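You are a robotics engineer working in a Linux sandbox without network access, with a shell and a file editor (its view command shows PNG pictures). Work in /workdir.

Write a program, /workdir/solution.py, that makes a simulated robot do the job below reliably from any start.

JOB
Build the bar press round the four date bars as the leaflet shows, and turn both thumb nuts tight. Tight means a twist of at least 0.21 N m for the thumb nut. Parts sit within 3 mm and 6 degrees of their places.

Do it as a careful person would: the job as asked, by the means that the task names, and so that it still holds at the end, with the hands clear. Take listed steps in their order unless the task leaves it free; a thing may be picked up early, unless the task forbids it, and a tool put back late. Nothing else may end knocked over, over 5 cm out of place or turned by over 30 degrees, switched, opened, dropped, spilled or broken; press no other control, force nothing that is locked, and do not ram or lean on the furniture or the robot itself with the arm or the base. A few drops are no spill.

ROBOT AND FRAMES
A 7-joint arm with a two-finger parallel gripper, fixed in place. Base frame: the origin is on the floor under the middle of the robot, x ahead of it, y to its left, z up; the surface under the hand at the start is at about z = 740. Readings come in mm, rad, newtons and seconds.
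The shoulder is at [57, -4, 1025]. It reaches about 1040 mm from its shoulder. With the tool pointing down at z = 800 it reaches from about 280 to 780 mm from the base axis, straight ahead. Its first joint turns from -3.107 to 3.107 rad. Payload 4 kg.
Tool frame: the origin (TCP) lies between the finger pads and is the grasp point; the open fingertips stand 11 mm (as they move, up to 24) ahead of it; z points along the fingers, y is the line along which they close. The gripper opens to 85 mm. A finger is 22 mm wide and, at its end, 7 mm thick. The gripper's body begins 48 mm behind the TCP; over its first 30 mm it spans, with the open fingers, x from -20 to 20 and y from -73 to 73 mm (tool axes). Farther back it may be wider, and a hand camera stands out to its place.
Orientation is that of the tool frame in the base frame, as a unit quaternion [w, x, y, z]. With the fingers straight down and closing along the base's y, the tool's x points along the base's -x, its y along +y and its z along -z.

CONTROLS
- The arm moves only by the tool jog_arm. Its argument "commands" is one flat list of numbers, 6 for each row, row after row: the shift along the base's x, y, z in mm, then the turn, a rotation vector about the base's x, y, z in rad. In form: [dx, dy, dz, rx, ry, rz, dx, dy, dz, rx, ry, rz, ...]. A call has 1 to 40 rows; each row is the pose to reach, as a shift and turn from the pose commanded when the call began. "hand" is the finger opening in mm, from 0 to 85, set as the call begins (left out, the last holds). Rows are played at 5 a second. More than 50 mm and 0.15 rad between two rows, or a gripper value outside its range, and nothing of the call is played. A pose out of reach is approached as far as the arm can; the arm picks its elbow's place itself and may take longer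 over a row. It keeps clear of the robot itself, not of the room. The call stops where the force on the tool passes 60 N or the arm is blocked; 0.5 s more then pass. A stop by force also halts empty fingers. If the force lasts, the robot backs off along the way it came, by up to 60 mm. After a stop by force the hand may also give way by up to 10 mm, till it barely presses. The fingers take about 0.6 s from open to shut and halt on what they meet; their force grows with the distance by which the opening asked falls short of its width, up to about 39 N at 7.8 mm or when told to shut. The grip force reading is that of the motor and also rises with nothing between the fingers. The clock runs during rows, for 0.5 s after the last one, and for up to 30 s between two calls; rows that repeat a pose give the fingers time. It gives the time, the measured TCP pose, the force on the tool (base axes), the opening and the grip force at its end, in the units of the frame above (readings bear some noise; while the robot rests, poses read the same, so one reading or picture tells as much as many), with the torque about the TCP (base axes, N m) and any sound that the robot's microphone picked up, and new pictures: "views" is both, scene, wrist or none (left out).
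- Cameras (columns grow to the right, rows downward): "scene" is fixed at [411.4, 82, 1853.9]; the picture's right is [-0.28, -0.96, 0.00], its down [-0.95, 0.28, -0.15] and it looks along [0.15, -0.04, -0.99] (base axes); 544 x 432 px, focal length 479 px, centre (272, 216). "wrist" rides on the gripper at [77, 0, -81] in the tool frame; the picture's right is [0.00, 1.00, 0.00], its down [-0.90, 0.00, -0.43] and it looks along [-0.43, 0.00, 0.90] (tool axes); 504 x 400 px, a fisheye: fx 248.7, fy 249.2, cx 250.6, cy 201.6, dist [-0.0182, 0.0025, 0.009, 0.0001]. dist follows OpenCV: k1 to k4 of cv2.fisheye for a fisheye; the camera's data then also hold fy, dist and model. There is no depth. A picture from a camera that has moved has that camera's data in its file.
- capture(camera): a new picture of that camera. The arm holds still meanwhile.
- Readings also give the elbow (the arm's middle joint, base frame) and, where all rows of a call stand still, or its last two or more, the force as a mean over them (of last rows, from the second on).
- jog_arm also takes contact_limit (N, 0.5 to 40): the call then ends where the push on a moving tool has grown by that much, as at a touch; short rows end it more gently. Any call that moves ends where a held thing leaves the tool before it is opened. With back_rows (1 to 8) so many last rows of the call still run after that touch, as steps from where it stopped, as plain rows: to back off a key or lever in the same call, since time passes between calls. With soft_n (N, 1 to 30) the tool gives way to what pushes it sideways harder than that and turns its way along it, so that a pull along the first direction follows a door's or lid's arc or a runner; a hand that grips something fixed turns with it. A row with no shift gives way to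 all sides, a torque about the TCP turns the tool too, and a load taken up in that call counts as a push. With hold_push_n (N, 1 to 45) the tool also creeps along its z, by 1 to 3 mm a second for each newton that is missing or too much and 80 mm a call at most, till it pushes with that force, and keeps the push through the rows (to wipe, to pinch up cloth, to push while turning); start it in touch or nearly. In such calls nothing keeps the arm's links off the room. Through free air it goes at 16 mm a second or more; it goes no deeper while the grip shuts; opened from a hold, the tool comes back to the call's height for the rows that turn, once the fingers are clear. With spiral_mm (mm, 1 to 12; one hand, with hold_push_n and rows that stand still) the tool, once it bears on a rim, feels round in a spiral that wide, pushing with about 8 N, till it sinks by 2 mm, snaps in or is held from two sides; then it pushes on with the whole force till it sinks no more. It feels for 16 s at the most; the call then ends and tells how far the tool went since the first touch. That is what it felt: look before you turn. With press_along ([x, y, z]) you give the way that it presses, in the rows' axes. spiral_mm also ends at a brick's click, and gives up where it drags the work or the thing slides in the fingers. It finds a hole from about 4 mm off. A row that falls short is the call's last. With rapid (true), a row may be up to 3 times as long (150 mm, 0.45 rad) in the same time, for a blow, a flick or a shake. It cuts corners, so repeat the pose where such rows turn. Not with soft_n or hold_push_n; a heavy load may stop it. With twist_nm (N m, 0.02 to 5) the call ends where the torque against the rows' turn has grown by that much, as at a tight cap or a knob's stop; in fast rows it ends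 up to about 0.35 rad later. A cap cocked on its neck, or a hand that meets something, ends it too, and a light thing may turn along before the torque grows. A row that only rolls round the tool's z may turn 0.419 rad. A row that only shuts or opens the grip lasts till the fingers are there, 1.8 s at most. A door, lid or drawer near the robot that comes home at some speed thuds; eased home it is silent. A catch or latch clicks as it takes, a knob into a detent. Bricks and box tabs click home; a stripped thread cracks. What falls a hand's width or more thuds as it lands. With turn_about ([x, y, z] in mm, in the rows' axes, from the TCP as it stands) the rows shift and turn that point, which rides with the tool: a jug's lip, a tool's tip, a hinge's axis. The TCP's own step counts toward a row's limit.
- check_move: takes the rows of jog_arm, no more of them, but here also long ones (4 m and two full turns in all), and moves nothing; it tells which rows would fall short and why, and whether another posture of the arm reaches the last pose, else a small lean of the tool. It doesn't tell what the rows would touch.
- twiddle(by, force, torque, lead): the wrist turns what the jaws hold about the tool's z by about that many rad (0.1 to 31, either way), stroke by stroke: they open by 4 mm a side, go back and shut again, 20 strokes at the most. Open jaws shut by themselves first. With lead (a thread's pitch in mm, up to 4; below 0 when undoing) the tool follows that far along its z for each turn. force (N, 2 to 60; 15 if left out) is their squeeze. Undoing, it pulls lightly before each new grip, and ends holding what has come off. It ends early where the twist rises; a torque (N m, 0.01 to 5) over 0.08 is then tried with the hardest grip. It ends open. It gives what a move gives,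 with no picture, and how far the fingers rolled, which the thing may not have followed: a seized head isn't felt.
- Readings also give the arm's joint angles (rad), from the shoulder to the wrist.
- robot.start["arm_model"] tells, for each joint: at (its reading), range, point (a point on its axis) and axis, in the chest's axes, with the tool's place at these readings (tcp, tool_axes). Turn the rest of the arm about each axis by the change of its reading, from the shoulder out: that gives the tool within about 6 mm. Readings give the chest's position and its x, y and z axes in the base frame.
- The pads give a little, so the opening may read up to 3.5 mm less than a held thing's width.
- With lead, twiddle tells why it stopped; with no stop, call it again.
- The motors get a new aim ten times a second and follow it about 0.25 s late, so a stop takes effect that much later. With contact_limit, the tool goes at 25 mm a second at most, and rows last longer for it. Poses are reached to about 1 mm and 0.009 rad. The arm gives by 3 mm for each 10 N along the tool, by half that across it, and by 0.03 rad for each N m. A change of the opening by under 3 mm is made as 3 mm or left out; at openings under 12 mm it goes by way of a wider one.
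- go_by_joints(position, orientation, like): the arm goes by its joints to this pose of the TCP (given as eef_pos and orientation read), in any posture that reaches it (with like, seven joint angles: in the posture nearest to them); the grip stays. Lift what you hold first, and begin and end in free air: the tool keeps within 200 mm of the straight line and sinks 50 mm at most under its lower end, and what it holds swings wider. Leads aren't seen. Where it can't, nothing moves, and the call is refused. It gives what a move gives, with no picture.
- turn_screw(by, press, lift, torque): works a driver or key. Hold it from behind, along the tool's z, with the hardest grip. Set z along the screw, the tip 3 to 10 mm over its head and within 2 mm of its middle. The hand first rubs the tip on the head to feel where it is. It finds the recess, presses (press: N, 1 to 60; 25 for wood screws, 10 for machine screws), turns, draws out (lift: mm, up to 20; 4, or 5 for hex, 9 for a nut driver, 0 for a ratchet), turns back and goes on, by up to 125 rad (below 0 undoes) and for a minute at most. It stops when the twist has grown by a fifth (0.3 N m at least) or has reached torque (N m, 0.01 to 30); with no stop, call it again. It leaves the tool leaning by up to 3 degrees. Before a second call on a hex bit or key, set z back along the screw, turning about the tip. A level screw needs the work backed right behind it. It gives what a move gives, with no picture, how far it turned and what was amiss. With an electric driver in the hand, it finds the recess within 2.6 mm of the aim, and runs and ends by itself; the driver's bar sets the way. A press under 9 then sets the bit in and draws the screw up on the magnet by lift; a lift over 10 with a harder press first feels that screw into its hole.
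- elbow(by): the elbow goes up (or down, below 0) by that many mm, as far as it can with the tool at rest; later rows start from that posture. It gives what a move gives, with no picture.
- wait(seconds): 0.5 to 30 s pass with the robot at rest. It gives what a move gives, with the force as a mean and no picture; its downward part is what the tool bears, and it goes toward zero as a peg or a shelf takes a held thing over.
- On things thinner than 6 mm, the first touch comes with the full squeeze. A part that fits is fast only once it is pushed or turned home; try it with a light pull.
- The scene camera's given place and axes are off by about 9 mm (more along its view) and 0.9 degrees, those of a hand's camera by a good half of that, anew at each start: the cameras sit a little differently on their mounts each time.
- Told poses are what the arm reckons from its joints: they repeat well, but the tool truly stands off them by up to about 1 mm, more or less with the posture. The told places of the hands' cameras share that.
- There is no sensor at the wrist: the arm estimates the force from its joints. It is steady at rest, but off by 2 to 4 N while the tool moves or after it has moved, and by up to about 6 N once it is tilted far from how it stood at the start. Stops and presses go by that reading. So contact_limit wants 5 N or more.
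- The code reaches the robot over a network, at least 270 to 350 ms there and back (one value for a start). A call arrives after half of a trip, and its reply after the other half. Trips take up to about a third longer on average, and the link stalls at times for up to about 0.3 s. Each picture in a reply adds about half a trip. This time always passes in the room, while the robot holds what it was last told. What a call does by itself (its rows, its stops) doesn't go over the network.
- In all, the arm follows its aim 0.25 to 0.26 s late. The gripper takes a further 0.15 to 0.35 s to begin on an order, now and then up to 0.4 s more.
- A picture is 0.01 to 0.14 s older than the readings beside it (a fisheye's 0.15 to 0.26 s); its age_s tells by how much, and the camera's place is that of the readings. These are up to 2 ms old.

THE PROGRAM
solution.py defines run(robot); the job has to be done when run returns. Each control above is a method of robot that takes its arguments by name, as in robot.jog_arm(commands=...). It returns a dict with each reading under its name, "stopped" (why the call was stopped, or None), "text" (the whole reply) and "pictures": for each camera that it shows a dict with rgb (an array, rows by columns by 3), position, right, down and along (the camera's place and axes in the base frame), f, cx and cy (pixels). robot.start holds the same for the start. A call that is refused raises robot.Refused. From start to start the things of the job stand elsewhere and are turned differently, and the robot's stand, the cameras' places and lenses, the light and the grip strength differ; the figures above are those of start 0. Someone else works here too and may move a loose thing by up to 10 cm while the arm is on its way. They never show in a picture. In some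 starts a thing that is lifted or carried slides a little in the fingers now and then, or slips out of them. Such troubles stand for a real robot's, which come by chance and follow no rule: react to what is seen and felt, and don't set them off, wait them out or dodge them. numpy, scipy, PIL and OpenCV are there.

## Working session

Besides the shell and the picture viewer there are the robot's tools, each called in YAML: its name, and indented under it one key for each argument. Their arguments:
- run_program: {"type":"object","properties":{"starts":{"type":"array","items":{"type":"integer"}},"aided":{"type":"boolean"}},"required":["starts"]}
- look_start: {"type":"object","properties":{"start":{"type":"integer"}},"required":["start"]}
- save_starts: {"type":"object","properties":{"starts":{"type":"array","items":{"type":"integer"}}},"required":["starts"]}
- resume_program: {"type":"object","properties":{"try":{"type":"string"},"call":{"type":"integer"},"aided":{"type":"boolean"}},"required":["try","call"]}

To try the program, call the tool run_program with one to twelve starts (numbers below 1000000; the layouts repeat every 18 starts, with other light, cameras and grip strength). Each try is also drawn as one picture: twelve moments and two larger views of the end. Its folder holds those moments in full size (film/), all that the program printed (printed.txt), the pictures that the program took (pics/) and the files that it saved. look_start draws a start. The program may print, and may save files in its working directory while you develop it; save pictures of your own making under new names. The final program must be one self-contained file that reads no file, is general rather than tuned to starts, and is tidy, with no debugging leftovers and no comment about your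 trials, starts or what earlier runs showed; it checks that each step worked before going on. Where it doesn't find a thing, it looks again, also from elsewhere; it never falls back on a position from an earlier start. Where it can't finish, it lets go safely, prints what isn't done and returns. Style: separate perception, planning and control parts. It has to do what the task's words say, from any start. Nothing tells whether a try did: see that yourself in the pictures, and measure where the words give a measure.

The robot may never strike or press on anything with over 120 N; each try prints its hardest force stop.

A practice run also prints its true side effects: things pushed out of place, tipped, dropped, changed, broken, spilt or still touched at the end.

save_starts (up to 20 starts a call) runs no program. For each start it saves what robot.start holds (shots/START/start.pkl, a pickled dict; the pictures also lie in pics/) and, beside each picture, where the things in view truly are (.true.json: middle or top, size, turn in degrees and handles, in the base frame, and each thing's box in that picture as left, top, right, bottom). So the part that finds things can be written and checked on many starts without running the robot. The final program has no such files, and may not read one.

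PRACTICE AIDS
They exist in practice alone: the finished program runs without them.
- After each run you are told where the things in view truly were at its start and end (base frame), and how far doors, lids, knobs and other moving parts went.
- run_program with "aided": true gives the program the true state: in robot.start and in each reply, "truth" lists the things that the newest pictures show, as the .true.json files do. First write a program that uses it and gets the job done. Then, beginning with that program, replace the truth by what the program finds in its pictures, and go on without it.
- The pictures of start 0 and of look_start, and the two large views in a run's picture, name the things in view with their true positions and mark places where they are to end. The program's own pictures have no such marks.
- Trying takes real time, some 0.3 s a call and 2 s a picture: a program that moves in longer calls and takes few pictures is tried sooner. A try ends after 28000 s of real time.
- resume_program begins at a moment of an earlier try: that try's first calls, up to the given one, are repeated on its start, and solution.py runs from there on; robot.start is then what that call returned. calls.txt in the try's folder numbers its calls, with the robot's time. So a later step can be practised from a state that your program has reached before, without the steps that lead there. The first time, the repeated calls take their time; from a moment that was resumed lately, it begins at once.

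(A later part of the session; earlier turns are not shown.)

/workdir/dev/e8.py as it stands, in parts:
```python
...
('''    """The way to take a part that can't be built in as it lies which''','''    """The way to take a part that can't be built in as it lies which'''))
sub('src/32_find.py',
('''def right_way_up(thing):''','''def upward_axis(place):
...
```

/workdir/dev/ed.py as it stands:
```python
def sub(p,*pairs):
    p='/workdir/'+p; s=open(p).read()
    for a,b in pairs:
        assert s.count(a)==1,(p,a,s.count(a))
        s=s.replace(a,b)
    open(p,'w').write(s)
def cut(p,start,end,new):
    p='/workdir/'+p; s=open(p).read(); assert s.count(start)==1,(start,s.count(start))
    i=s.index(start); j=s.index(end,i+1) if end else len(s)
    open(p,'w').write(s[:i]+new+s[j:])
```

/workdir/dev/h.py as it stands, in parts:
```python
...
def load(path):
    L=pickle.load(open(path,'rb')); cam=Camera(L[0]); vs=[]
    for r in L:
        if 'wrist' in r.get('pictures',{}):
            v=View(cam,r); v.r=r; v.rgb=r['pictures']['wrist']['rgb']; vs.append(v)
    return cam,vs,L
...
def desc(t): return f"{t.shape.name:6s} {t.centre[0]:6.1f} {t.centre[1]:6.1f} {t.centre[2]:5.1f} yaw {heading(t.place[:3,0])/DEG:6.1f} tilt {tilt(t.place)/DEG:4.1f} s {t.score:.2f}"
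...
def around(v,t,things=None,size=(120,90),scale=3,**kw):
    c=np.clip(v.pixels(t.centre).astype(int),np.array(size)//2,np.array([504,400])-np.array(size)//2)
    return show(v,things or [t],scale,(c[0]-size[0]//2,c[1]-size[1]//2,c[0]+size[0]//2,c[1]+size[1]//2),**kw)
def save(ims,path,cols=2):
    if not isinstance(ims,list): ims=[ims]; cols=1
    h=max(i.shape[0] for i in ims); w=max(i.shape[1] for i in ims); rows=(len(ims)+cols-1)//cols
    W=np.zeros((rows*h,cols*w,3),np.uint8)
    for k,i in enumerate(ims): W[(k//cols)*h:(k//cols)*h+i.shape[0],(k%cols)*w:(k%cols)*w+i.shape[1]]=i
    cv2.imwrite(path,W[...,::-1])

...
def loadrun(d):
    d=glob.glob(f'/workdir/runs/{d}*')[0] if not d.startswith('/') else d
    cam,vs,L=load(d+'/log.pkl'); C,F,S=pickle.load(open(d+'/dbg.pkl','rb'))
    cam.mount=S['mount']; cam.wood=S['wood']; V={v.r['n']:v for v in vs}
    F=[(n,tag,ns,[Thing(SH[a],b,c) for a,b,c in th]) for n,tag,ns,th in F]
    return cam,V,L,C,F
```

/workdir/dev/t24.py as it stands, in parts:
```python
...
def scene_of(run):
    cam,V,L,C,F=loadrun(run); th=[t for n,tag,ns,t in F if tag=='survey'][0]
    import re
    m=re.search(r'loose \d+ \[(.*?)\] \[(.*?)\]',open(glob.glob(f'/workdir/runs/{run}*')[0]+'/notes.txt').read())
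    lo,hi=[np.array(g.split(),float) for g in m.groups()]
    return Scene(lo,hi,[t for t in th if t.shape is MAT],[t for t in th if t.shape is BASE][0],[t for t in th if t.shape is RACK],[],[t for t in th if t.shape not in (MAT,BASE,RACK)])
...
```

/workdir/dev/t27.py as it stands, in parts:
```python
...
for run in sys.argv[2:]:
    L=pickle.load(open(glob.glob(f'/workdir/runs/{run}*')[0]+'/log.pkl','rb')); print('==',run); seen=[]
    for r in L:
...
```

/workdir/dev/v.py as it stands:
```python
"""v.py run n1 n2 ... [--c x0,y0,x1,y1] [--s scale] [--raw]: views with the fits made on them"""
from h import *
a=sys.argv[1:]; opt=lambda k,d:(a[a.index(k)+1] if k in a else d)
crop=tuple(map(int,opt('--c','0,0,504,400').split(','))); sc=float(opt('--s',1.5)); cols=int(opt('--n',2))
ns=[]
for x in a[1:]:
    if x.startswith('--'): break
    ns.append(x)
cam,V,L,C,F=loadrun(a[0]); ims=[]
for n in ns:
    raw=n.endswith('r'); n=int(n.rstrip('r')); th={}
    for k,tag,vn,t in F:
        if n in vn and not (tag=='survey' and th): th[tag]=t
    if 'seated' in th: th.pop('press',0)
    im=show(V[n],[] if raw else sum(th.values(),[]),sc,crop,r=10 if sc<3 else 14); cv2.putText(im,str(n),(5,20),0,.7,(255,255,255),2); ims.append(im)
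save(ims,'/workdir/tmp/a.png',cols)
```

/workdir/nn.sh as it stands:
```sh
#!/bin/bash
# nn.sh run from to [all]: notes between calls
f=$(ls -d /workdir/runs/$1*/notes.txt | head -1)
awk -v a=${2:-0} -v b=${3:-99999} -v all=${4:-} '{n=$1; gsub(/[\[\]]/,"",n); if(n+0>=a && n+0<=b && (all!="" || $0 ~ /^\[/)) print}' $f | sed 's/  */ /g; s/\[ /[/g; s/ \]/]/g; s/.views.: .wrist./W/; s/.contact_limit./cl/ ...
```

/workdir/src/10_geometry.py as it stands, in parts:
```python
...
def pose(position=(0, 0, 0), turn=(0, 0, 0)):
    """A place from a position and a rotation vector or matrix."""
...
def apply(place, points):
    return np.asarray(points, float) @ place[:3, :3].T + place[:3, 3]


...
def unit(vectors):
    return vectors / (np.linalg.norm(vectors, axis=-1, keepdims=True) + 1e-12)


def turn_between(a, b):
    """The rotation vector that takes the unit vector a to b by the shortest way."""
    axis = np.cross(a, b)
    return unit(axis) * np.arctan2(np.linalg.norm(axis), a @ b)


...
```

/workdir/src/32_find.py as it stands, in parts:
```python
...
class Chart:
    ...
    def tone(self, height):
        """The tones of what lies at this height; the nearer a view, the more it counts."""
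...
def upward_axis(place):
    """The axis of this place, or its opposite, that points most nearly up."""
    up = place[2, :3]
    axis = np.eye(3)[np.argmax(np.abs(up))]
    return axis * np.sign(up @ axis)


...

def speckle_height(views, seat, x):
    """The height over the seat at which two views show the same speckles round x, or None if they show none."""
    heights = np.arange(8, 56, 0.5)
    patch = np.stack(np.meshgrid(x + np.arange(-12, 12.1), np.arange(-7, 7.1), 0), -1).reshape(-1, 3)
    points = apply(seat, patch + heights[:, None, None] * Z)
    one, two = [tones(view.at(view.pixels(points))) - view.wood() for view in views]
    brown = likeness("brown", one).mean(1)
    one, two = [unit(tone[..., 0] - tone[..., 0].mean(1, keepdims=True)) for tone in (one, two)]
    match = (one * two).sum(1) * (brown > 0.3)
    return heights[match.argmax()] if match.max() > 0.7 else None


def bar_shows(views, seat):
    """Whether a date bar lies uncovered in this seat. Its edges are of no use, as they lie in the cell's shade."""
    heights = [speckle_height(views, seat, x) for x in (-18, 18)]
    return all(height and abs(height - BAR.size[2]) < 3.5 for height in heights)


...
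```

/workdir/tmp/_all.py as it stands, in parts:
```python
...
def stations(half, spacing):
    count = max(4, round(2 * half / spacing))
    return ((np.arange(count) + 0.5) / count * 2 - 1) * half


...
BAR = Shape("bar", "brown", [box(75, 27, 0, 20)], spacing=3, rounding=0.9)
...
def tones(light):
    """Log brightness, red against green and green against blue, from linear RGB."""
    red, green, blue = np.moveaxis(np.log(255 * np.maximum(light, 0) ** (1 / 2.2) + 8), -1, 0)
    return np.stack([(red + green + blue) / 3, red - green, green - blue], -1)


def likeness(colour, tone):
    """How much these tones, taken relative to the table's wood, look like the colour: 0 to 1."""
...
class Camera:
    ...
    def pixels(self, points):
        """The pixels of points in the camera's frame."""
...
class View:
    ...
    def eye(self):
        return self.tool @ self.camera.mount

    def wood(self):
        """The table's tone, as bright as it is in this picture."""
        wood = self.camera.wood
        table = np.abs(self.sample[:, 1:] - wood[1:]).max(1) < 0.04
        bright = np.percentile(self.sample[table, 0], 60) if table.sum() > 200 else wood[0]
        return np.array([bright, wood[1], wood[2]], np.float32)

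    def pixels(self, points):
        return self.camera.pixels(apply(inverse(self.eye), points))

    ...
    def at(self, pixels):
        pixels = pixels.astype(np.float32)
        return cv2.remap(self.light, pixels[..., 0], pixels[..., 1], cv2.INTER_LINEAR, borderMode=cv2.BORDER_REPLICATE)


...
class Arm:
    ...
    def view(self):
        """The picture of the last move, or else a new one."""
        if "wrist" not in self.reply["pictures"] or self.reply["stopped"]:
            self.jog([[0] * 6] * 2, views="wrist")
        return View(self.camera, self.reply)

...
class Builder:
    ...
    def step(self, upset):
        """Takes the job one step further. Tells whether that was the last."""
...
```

```bash
cd /workdir; W=200 ./nn.sh 022_start67 264 268 a | cut -c1-170;  W=200 ./nn.sh 022_start67 285 294 a | grep -v "loose\|fallen" | cut -c1-170; W=200 ./nn.sh 022_start71 277 310 a | grep -v "loose\|fallen\|'hand': 85" | cut -c1-170 | head -24; python dev/v.py 022_start67 264r 289r --s 1.3 --c 100,60,400,330
```

```text
 264 jog 820s [0.54 -0.23 -79.33] {W, cl: 8} -> [593.9, 162.5, 800.2] l[6.26 -2.58] y-112.7 F[-0.2, -2.3, -0.9] g45.3/0.1 q7 0.318 
[264] settle bar 595.8 167.7 754.4 y-112.3 t6.9 s0.64 | true d[-0.2 -0.32 -0.61] y-22 t173
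 265 jog 823s [0.82 2.54 -22.22] {cl: 6} -> [594.4, 164.8, 778.0] l[6.62 -2.45] y-112.0 F[-0.6, 0.7, 0.0] g45.3/0.2 q7 0.316 
 266 jog 826s [0. 0. 0.] {'hand': 25.9} -> [594.4, 164.6, 778.5] l[6.6 -2.61] y-112.1 F[0.4, 1.2, -0.3] g29.1/0.1 q7 0.316 stopped in row 4: the held thing left the tool;
 267 jog 828s [0. 0. 20.] -> [594.5, 164.3, 798.5] l[6.6 -2.61] y-112.1 F[-0.6, -0.2, -0.3] g26.4/0.1 q7 0.332 
 268 jog 829s [0. 0. 96.28] -> [594.4, 164.5, 895.3] l[6.6 -2.61] y-112.1 F[0.3, 0.0, -1.3] g26.4/0.1 q7 0.401 
 285 jog 881s [-19.57 -56.67 -0.3] {W} -> [552.3, -20.3, 879.1] l[0. -0.] y-108.2 F[-1.5, 0.6, -1.6] g85.2/0.1 q7 0.656 
[285] press True moved [0.12 -0.43 0.32] base 571.9 36.0 791.1 y161.4 t0.1 s0.66
[285] ===== bar
 286 jog 901s [-17.64 197.98 -0.39] {W, 'hand': 60} -> [535.1, 177.6, 878.5] l[-0.13 0.19] y-113.0 F[-1.0, 1.0, 0.7] g60.5/0.0 q7 0.218 
 287 jog 903s [110.06 -46.72 0.21] {W, 'hand': 60} -> [644.8, 130.9, 878.1] l[0.19 -0.29] y-112.8 F[-0.4, -1.2, -0.5] g60.5/0.2 q7 0.485 
[287] settle bar 596.1 167.9 754.5 y66.7 t6.6 s0.65 | true d[0.14 -0.09 -0.51] y-22 t173
[287] plan cost 7.1 open 45 at [0. 0. 10.] lean 0.0 tool lean 7.0 27 None 1.8s
 288 jog 907s [-48.65 31.64 2.89] {'hand': 45.0} -> [595.6, 162.4, 881.7] l[6.46 0.] y-113.1 F[-1.0, -2.0, -2.9] g45.3/0.0 q7 0.398 
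 289 jog 912s [0.55 0.14 -81.04] {W, cl: 8} -> [596.8, 162.8, 800.1] l[6.93 -0.09] y-113.0 F[0.4, -1.2, 0.1] g45.3/0.1 q7 0.353 
[289] settle bar 596.2 167.9 754.7 y67.1 t6.6 s0.63 | true d[0.22 -0.07 -0.35] y-22 t173
 290 jog 914s [-0.55 2.39 -21.84] {cl: 6} -> [596.4, 164.9, 779.0] l[6.39 0.1] y-113.0 F[-0.8, 0.0, -1.1] g45.3/0.1 q7 0.337 
 291 jog 917s [0. 0. 0.] {'hand': 25.9} -> [596.5, 165.0, 779.2] l[6.39 0.13] y-112.6 F[-0.4, -0.3, -0.6] g26.4/0.0 q7 0.346 
 292 jog 918s [0. 0. 20.] -> [596.9, 165.0, 799.2] l[6.39 0.13] y-112.6 F[0.5, -1.1, -1.3] g26.4/0.2 q7 0.36 
 293 jog 920s [0. 0. 96.1] -> [595.9, 164.8, 895.0] l[6.39 0.13] y-112.6 F[-1.2, 1.4, 0.3] g26.4/0.0 q7 0.415 
 294 jog 922s [-73.33 -112.13 -3.98] {W} -> [523.2, 53.0, 890.9] l[-0.07 0.09] y-108.4 F[0.4, 0.0, -0.4] g26.4/0.1 q7 0.482 
[294] held bar 523.1 53.0 866.2 y71.6 t0.3 s0.04 d [-0.07 -0.05 -0.03] [0.01 0. -0.04] | ?
[294] TROUBLE the bar doesn't show in the hand
[294] PUT ASIDE
 277 jog 787s [0. 0. 79.53] -> [543.7, 511.5, 879.8] l[-2.17 -2.49] y165.3 F[-1.2, -0.5, 0.7] g48.5/0.0 q7 -1.058 
 278 jog 788s [0.27 1.8 0.61] {'hand': 50.0} -> [544.3, 513.9, 880.1] l[-0.77 -4.41] y166.0 F[-1.3, -0.9, 1.4] g48.5/0.1 q7 -1.044 
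 279 jog 793s [-0.33 -0.6 -78.83] {W, cl: 8} -> [544.4, 512.9, 800.7] l[-3.56 -2.68] y165.9 F[-0.6, -0.5, 1.3] g48.5/0.0 q7 -1.054 
[279] settle bar 546.1 508.6 755.0 y165.9 t18.6 s0.63 | true d[0.07 -0.38 -0.04] y75 t13
 280 jog 796s [0.99 -1.1 -22.35] {cl: 6} -> [544.8, 511.8, 779.5] l[-4.32 -2.24] y166.0 F[-1.3, 0.4, 0.5] g48.5/0.1 q7 -1.058 
 281 jog 799s [0. 0. 0.] {'hand': 25.9} -> [544.7, 512.1, 778.8] l[-4.33 -2.35] y166.0 F[-1.6, 0.6, 0.6] g26.0/0.0 q7 -1.058 stopped in row 4: the held thing left the too
 282 jog 800s [0. 0. 0.] {W} -> [544.8, 512.0, 778.8] l[-4.33 -2.35] y166.0 F[-1.4, 0.5, 0.6] g26.8/0.6 q7 -1.058 
[282] held bar 546.5 509.6 754.6 y166.0 t5.1 s0.45 d [0.08 0.33 0.08] [-0.06 0.07 0.01] | true d[0.53 0.64 -0.38] y75 t13
 283 jog 802s [0. 0. 20.] -> [545.0, 512.5, 798.9] l[-4.22 -2.36] y165.9 F[-0.4, 0.1, -0.1] g26.4/0.0 q7 -1.058 
 284 jog 804s [0. 0. 95.11] -> [545.0, 511.8, 894.4] l[-0.91 -5.55] y166.1 F[-1.2, 0.6, 0.0] g26.4/0.1 q7 -1.044 
 285 jog 807s [79.15 -407.88 -3.98] {W} -> [624.0, 103.9, 890.2] l[0.36 -0.03] y135.1 F[-1.0, -0.7, -0.6] g26.4/0.0 q7 -0.829 
[285] held bar 624.5 103.6 865.9 y135.2 t0.2 s0.04 d [-0.16 -0. 0.01] [-0. 0.02 -0.04] | ?
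[285] TROUBLE the bar doesn't show in the hand
[285] PUT ASIDE
 286 jog 816s [-113.15 22.59 0.19] {W} -> [511.3, 126.5, 890.0] l[-0.41 0.03] y-120.1 F[-0.7, 0.6, -0.6] g26.4/0.2 q7 0.632 
[286] held bar 511.6 126.9 865.7 y-120.0 t0.3 s0.04 d [-0.06 -0.03 -0.01] [0.01 -0.02 -0.05] | ?
 287 jog 822s [-0.45 -0.01 -105.66] {W, cl: 8} -> [510.5, 126.6, 784.7] l[0.08 0.31] y-120.1 F[-0.2, 0.3, 1.3] g26.4/0.1 q7 0.595 
[287] held bar 510.7 127.3 760.4 y-120.1 t0.2 s0.02 d [-0.02 -0.04 0.02] [0.01 0. 0.] | ?
 288 jog 824s [0.35 -0.11 -7.36] {cl: 8} -> [511.4, 126.7, 777.1] l[-0.37 0.18] y-120.1 F[-0.6, 0.0, 1.4] g26.4/0.1 q7 0.583 
 289 jog 826s [0. 0. -2.] {cl: 5} -> [510.4, 126.6, 774.8] l[-0.37 0.18] y-120.1 F[-0.6, -0.2, 1.4] g26.4/0.1 q7 0.581 
 290 jog 828s [0. 0. 0.] {'hand': 33.0} -> [510.6, 126.7, 775.0] l[-0.31 0.08] y-119.8 F[-0.7, 0.0, 1.7] g33.2/0.1 q7 0.585 
 291 jog 830s [0. 0. 103.64] -> [510.5, 127.0, 879.1] l[-0.41 0.03] y-119.8 F[-2.1, 0.3, -0.5] g33.2/0.0 q7 0.628 
 300 jog 858s [139.65 152.27 -82.96] {W} -> [587.1, 65.9, 878.6] l[0.13 0.32] y135.1 F[-0.2, 0.1, 1.0] g85.1/0.0 q7 -0.874 
 301 jog 860s [-42.99 42.78 -0.06] {W} -> [544.0, 108.6, 878.4] l[-0.17 0.19] y135.2 F[-1.0, -0.8, -0.8] g85.1/0.0 q7 -0.974 
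```

```bash
cd /workdir/dev; python - <<'EOF'
from h import *
for run,c in (('022_start67',(596,168)),('022_start66',(631,565)),('022_start71',(546,509))):
    L=pickle.load(open(glob.glob(f'/workdir/runs/{run}*')[0]+'/log.pkl','rb')); last=None; k=0
    for r in L:
        for t in r.get('truth',[]):
            if 'bar' in t['name'] and np.linalg.norm(np.subtract(t['centre'][:2],c))<12:
                d={a:b for a,b in t.items() if a not in('name',)}
                if d!=last and k<4: print(run,r['n'],d); k+=1
                last=d
print(L[281]['text'][:900])
EOF
python v.py 022_start67 264r 289r --s 2.5 --c 130,90,370,300
```

```text
022_start67 214 {'centre': [596.0, 168.0, 755.0], 'size': [27.0, 75.0, 20.0], 'yaw': -22.0, 'tilt': 173, 'foot_top_z': [740.0, 769.0]}
022_start67 316 {'centre': [596.0, 168.0, 754.0], 'size': [27.0, 75.0, 20.0], 'yaw': -21.0, 'tilt': 172, 'foot_top_z': [739.0, 769.0]}
022_start67 317 {'centre': [597.0, 168.0, 754.0], 'size': [27.0, 75.0, 20.0], 'yaw': -21.0, 'tilt': 172, 'foot_top_z': [740.0, 769.0]}
022_start67 318 {'centre': [595.0, 168.0, 754.0], 'size': [27.0, 75.0, 20.0], 'yaw': -21.0, 'tilt': 172, 'foot_top_z': [739.0, 769.0]}
022_start66 0 {'centre': [631.0, 564.0, 754.0], 'size': [27.0, 75.0, 20.0], 'yaw': 97.0, 'tilt': 18, 'foot_top_z': [740.0, 767.0]}
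022_start66 186 {'centre': [631.0, 565.0, 754.0], 'size': [27.0, 75.0, 20.0], 'yaw': 97.0, 'tilt': 18, 'foot_top_z': [740.0, 767.0]}
022_start66 225 {'centre': [632.0, 564.0, 750.0], 'size': [27.0, 75.0, 20.0], 'yaw': 96.0, 'tilt': 0, 'foot_top_z': [740.0, 760.0]}
022_start66 386 {'centre': [632.0, 565.0, 750.0], 'size': [27.0, 75.0, 20.0], 'yaw': 96.0, 'tilt': 0, 'foot_top_z': [740.0, 760.0]}
022_start71 0 {'centre': [546.0, 509.0, 755.0], 'size': [27.0, 75.0, 20.0], 'yaw': 75.0, 'tilt': 13, 'foot_top_z': [740.0, 770.0]}
022_start71 307 {'centre': [547.0, 510.0, 755.0], 'size': [27.0, 75.0, 20.0], 'yaw': 75.0, 'tilt': 13, 'foot_top_z': [740.0, 770.0]}
022_start71 308 {'centre': [547.0, 509.0, 755.0], 'size': [27.0, 75.0, 20.0], 'yaw': 75.0, 'tilt': 13, 'foot_top_z': [740.0, 770.0]}
022_start71 336 {'centre': [546.0, 509.0, 755.0], 'size': [27.0, 75.0, 20.0], 'yaw': 75.0, 'tilt': 14, 'foot_top_z': [740.0, 770.0]}
time_s: 798.7
eef_pos: [544.7, 512.1, 778.8]
orientation: [0.035, 0.992, -0.122, 0.025]
force: [-1.6, 0.6, 0.6]
mean force: [-1.3, 0.58, 0.77]
torque: [0.01, -0.23, -0.05]
finger_gap: 26.0
finger_force: 0.0
joint angles: [0.881, 1.286, 0.183, 0.463, -0.098, 1.426, -1.058]
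elbow: [321.0, 307.9, 1142.0]
joints allow a turn about the tool's z of: [2.094, -4.189]
chest position: [0.2, 0.1, 1024.7]
chest axes: [[1.0, 0.0, 0.0], [0.0, 1.0, 0.0], [0.0, 0.0, 1.0]]
stopped in row 4: the held thing left the tool; the commanded pose is now the measured one
```

View /workdir/tmp/a.png

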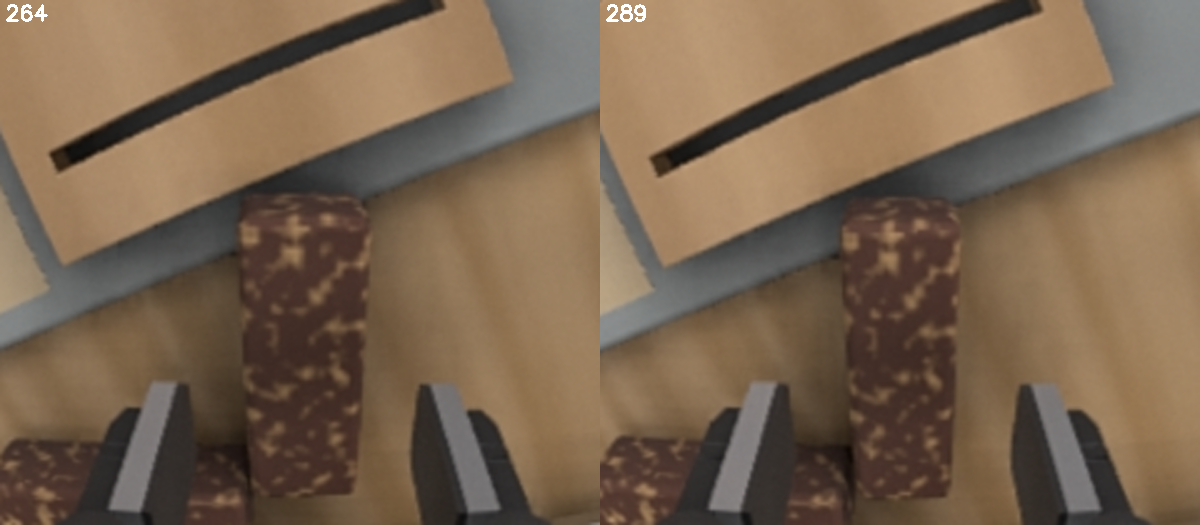

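```bash
cd /workdir/dev; python - <<'EOF'
from h import *
from t24 import scene_of
ims=[]
for run,ns in (('022_start66',(215,217)),('022_start71',(273,279))):
    cam,V,L,C,F=loadrun(run); sc=scene_of(run)
    for n in ns:
        n=min(V,key=lambda k:abs(k-n)); th=[t for k,tag,vn,t in F if tag=='settle' and n in vn][-1]
        ims.append(around(V[n],th[0],sc.mats+sc.racks+th,(200,170),3.5,label=False)); print(run,n,desc(th[0]),[desc(m) for m in sc.mats])
save(ims,'/workdir/tmp/a.png',2)
EOF
```

```text
022_start66 215 bar     631.4  565.1 752.0 yaw    6.4 tilt 11.9 s 0.62 ['mat     549.4  419.2 743.9 yaw   -0.2 tilt  0.0 s 0.61', 'mat     548.2 -163.3 743.9 yaw   12.1 tilt  0.0 s 0.66']
022_start66 217 bar     631.0  565.2 751.0 yaw    5.5 tilt  5.6 s 0.61 ['mat     549.4  419.2 743.9 yaw   -0.2 tilt  0.0 s 0.61', 'mat     548.2 -163.3 743.9 yaw   12.1 tilt  0.0 s 0.66']
022_start71 273 bar     546.1  508.6 755.0 yaw  165.9 tilt 18.6 s 0.63 ['mat     598.1 -219.2 743.9 yaw   -0.0 tilt  0.0 s 0.62', 'mat     596.4  369.7 743.9 yaw   -0.0 tilt  0.0 s 0.56']
022_start71 279 bar     546.1  508.6 755.0 yaw  165.9 tilt 18.6 s 0.63 ['mat     598.1 -219.2 743.9 yaw   -0.0 tilt  0.0 s 0.62', 'mat     596.4  369.7 743.9 yaw   -0.0 tilt  0.0 s 0.56']
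```

View /workdir/tmp/a.png

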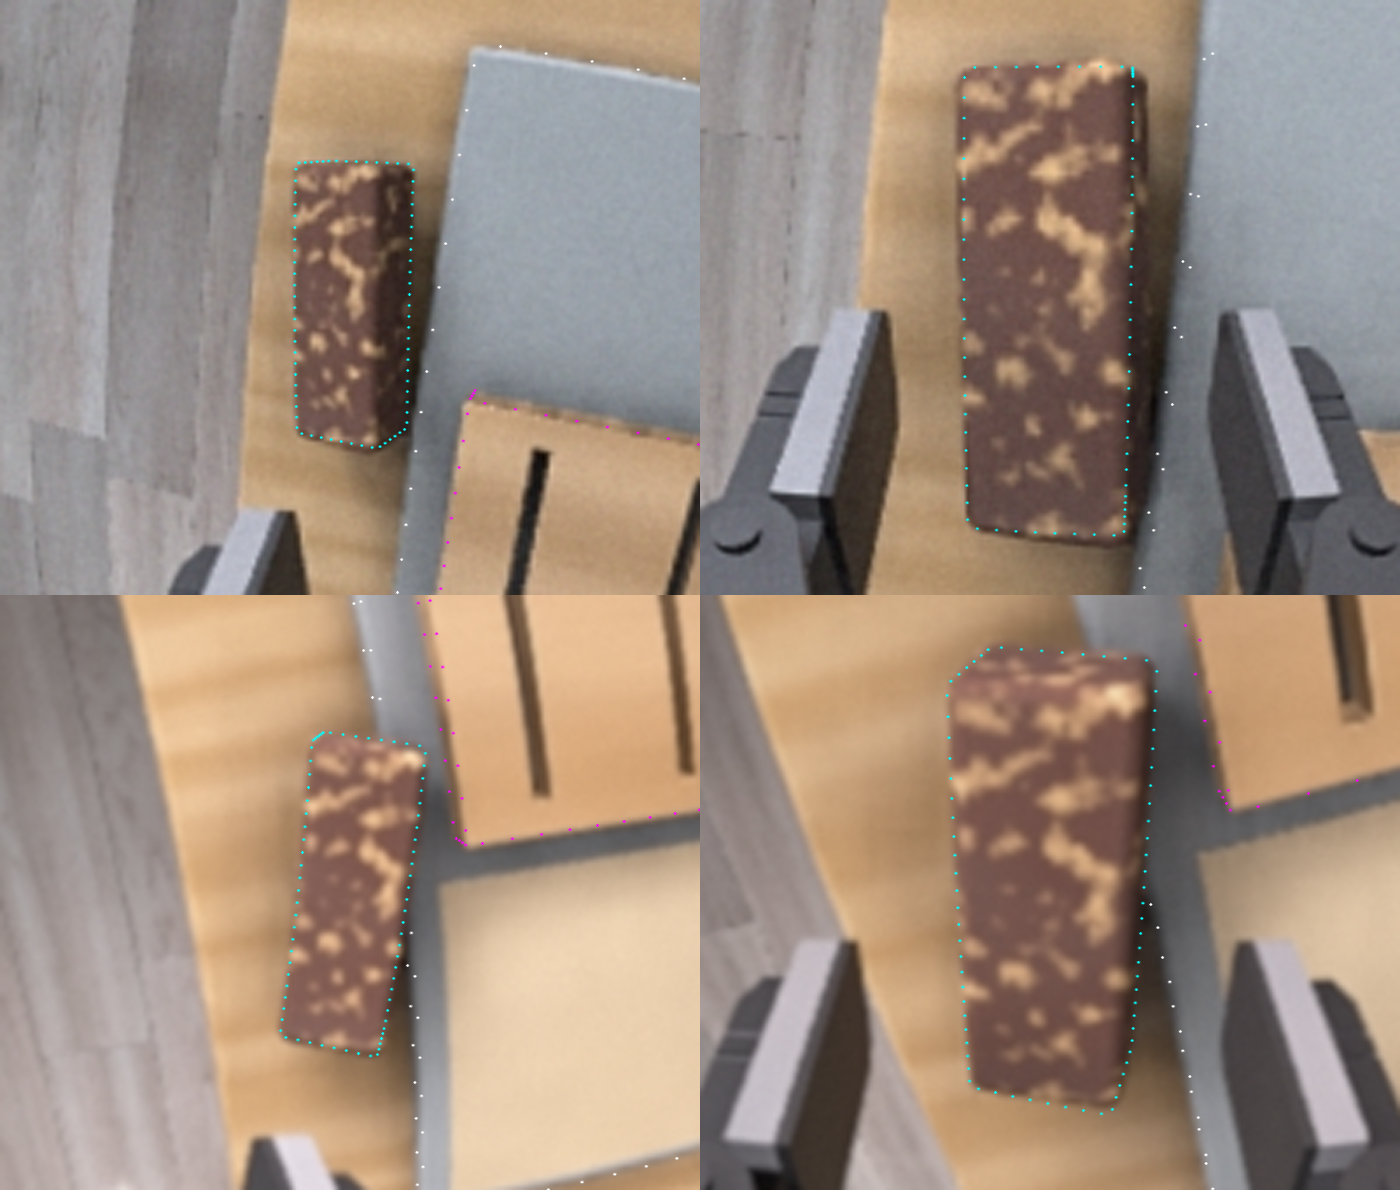

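```bash
cd /workdir; sed -n 1,131p src/10_geometry.py | grep -n "^def \|^class \|    def \|^import\|^from" ; sed -n '/^class View/,$p' src/30_camera.py; sed -n '/^def spread_of/,/^def calibrate/p' src/31_fit.py | head -70; sed -n '/^def nudged/,/^$/p' src/10_geometry.py
```

```text
7:import functools
8:import itertools
9:from dataclasses import dataclass, field, replace
11:import cv2
12:import numpy as np
13:from scipy import ndimage
14:from scipy.optimize import linprog
15:from scipy.spatial.transform import Rotation
25:def pose(position=(0, 0, 0), turn=(0, 0, 0)):
34:def inverse(place):
38:def apply(place, points):
42:def shifted(place, by):
46:def nudged(place, pivot, step):
51:def rotation_vector(place):
55:def tilt(place):
60:def heading(vector):
64:def wrap(angle):
68:def unit(vectors):
72:def turn_between(a, b):
78:def ramp(value, zero, one):
83:class Solid:
89:    def moved(self, place, grow=0.0):
92:    def distance(self, points):
101:    def hides(self, eye, points):
114:    def surface(self, spacing):
124:def box(length, width, bottom, top, x=0.0, y=0.0):
128:def post(diameter, bottom, top, x=0.0, y=0.0):
class View:
    """One picture, with the place of the tool that took it."""

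    def __init__(self, camera, reply):
        picture = reply["pictures"]["wrist"]
        self.camera = camera
        self.tool = pose(reply["eef_pos"], picture_axes(picture) @ camera.told_mount[:3, :3].T)
        self.hand = [solid.moved(self.tool, 1.0) for solid in gripper(reply["finger_gap"])]
        self.light = cv2.GaussianBlur((picture["rgb"].astype(np.float32) / 255) ** 2.2, (0, 0), 0.5)
        self.sample = tones(self.light[20:220:4, 80:-80:4]).reshape(-1, 3)

    @property
    def eye(self):
        return self.tool @ self.camera.mount

    def wood(self):
        """The table's tone, as bright as it is in this picture."""
        wood = self.camera.wood
        table = np.abs(self.sample[:, 1:] - wood[1:]).max(1) < 0.04
        bright = np.percentile(self.sample[table, 0], 60) if table.sum() > 200 else wood[0]
        return np.array([bright, wood[1], wood[2]], np.float32)

    def pixels(self, points):
        return self.camera.pixels(apply(inverse(self.eye), points))

    def margin(self, pixels):
        """How far the pixels lie inside the picture and its lens's circle."""
        half = np.array(self.light.shape[1::-1]) / 2
        off = np.abs(pixels - half)
        return np.minimum((half - off).min(-1), 1.03 * half[0] - np.linalg.norm(off, axis=-1))

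    def at(self, pixels):
        pixels = pixels.astype(np.float32)
        return cv2.remap(self.light, pixels[..., 0], pixels[..., 1], cv2.INTER_LINEAR, borderMode=cv2.BORDER_REPLICATE)


def spread_of(shift, height, lean, turn):
    """How far a guess may be off: sideways and in height in mm, in lean and about z in degrees."""
    return np.array([shift, shift, height, lean * DEG, lean * DEG, turn * DEG]) + 1e-5


def stacked(marks):
    return np.vstack([m.offsets for m in marks]), np.vstack([m.strengths for m in marks])


def fit(things, views, spread, others=(), pivot=None):
    """Moves the things, as one rigid body, onto the views' edges. Gives them anew, each with its score.

    The spread holds in the pivot's frame, or else in the base's axes about the first thing's centre.
    """
    pivot = pose(things[0].centre) if pivot is None else pivot
    others = [other for other in others if other not in things]
    scale = max(view.camera.lens["f"] / np.linalg.norm(view.eye[:3, 3] - pivot[:3, 3]) for view in views)
    wide = int(np.clip(2 * scale * max(spread[:3].max(), spread[3:].max() * things[0].shape.size.max() / 2), 4, 24))
    total = np.zeros(6)
    for radius, widths, tries in ((wide, (max(2, wide / 4), 2, 1.3), 1500), (4, (1.5, 1), 1), (2, (1,), 1)):
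        moved = [Thing(thing.shape, nudged(thing.place, pivot, total)) for thing in things]
        marks = [find_marks(view, thing, moved + others, radius, 2 + radius // 5) for thing in moved for view in views]
        motion = np.vstack([np.column_stack([m.motion(pivot @ pose(total[:3])), m.swell]) for m in marks])
        if len(motion) < 10:
            return moved
        step = best_step(motion, *stacked(marks), np.append(spread, 0.2), np.append(total, 0), widths, tries)
        total = total + step[:6]
    weights = agreement(motion, *stacked(marks), step[None], 2.0)[0][0]
    ends = np.cumsum([len(m.points) for m in marks])[len(views) - 1::len(views)]
    across = np.concatenate([m.across for m in marks])
    return [Thing(thing.shape, nudged(thing.place, pivot, total), own.sum() / (len(own) + 5), len(own),
                  own[which].sum() / (which.sum() + 5))
            for thing, own, which in zip(things, np.split(weights, ends), np.split(across, ends))]


def joint_score(things):
    return sum(thing.score * thing.seen for thing in things) / (sum(thing.seen for thing in things) + 5)


def calibrate(camera, base, views):
def nudged(place, pivot, step):
    """The place after a shift step[:3] and a turn step[3:], both given in the pivot's frame."""
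    return pivot @ pose(step[:3], step[3:6]) @ inverse(pivot) @ place
```

```bash
cd /workdir/dev; python - <<'EOF'
from ed import *
sub('src/10_geometry.py',("from scipy.optimize import linprog","from scipy.optimize import linprog, minimize"))
cut('src/32_find.py','def speckle_height(','def bar_shows(','''def speckle_match(views, points, slip=np.zeros(3)):
    """How alike the speckles look in two views, for each row of points; the second view may be off by the slip."""
    one, two = [tones(view.at(view.pixels(points + by))) - view.wood() for view, by in zip(views, (0, slip))]
    brown = likeness("brown", one).mean(1)
    one, two = [unit(tone[..., 0] - tone[..., 0].mean(1, keepdims=True)) for tone in (one, two)]
    return (one * two).sum(1) * (brown > 0.3)


def patch_of(length, width, step=1.0):
    return np.stack(np.meshgrid(stations(length / 2, step), stations(width / 2, step), 0), -1).reshape(-1, 3)


def speckle_height(views, seat, x):
    """The height over the seat at which two views show the same speckles round x, or None if they show none."""
    heights = np.arange(8, 56, 0.5)
    match = speckle_match(views, apply(seat, patch_of(25, 15) + x * X + heights[:, None, None] * Z))
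    return heights[match.argmax()] if match.max() > 0.7 else None


def speckle_lean(views, bar):
    """The turn that puts the bar's upper face where two views show the same speckles, or None."""
    up = upward_axis(bar.place)
    if up[0]:
        return None
    across = np.cross(up, X)
    face = bar.place @ pose(BAR.centre + up * BAR.size / 2, np.column_stack([X, across, up]))
    patch = patch_of(BAR.size[0] - 12, abs(BAR.size @ across) - 7, 1.3)
    rises = np.column_stack([np.ones(len(patch)), patch[:, 0] / 30, patch[:, 1] / 10])

    def match(planes, slip=0.0):
        return speckle_match(views, apply(face, patch + (planes @ rises.T)[..., None] * Z), slip * face[:3, 0])

    planes = np.array(list(itertools.product(np.arange(-7.0, 8), np.arange(-4.5, 5, 1.5), np.arange(-3, 3.1, 1.5))))
    start = np.append(planes[match(planes).argmax()], 0)
    best = minimize(lambda step: -match(step[None, :3], step[3])[0], start, method="Nelder-Mead",
                    options={"initial_simplex": start + 0.7 * np.eye(5, 4), "xatol": 0.03})
    normal = unit(face[:3, :3] @ (-best.x[1] / 30, -best.x[2] / 10, 1))
    return turn_between(face[:3, 2], normal) if best.fun < -0.8 else None


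''')
EOF
cat > t41.py <<'EOF'
from h import *
import re
for run in sys.argv[1:]:
    cam,V,L,C,F=loadrun(run); out=[]; seen=set()
    for n,tag,ns,th in F:
        if tag=='settle' and th[0].shape is BAR and len(ns)==2:
            b=th[0]; key=tuple((b.centre/8).round())
            tr=[q for q in L[n].get('truth',[]) if 'bar' in q['name'] and np.linalg.norm(b.centre-q['centre'])<12]
            if key in seen or not tr: continue
            seen.add(key); t=time.time(); ln=speckle_lean([V[k] for k in ns],b); tt=tr[0]['tilt']; tt=min(tt%90,90-tt%90)
            f=lambda p:(np.degrees(np.arccos(np.abs(p[2,:3]).max())))
            if ln is None: out.append(f'{n}: true {tt} fit {f(b.place):.0f} NONE'); continue
            p=pose(turn=ln)@b.place
            out.append(f'{n}: {tt}/{f(b.place):.0f}/{f(p):.1f}')
    print(run,' | '.join(out),f'{time.time()-t:.2f}s')
EOF
python t41.py 021_start66 022_start66 021_start71 022_start71 022_start67 022_start58 022_start60 022_start62 021_start54 021_start57
```

```text
021_start66 147: 0/0/0.2 | 164: 0/0/0.4 | 181: 0/0/1.3 | 198: 18/23/18.4 0.11s
022_start66 149: 0/0/0.3 | 166: 0/0/0.2 | 181: 0/0/0.1 | 198: 0/0/0.2 | 215: 18/0/16.4 | 261: 0/0/1.4 | 432: 0/2/1.5 0.12s
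021_start71 147: 0/0/0.8 | 164: 0/0/0.3 | 181: 0/0/0.3 | 198: 13/12/13.9 0.10s
022_start71 223: 0/0/0.5 | 240: 0/0/0.1 | 257: 0/0/0.4 | 274: 13/12/13.4 | 451: 14/12/15.1 | 469: 14/12/15.9 0.09s
022_start67 147: 0/0/0.5 | 169: 0/0/0.1 | 184: 0/0/0.1 | 206: 0/0/0.2 | 228: 11/10/10.5 | 245: 0/0/0.2 | 262: 7/7/6.9 | 287: 7/7/7.1 | 312: 0/0/1.1 | 404: 0/0/0.5 | 496: 15/15/15.7 0.09s
022_start58 147: 0/0/0.4 | 191: 0/0/0.4 | 213: 10/9/10.1 | 242: true 26 fit 43 NONE | 272: 0/0/0.4 | 313: true 26 fit 15 NONE | 329: 0/0/0.6 | 347: true 27 fit 27 NONE | 383: 26/26/25.7 | 469: true 27 fit 41 NONE | 518: 27/18/27.3 0.12s
022_start60 152: 0/0/0.6 | 174: 0/0/0.4 | 196: 0/0/1.5 | 235: 0/0/0.5 | 252: 0/0/0.3 | 269: 0/0/0.2 | 282: 0/0/0.6 0.09s
022_start62 406: 0/0/0.2 | 426: 0/0/0.4 | 443: 0/0/0.5 | 460: 10/9/9.8 0.11s
021_start54 157: 0/0/0.4 | 174: 0/0/0.2 | 191: 0/0/1.0 | 206: 0/0/0.3 | 223: 0/0/0.3 0.10s
021_start57 150: 0/0/0.4 | 167: 0/0/0.3 | 184: 0/0/0.9 | 201: 0/0/0.7 0.10s
```

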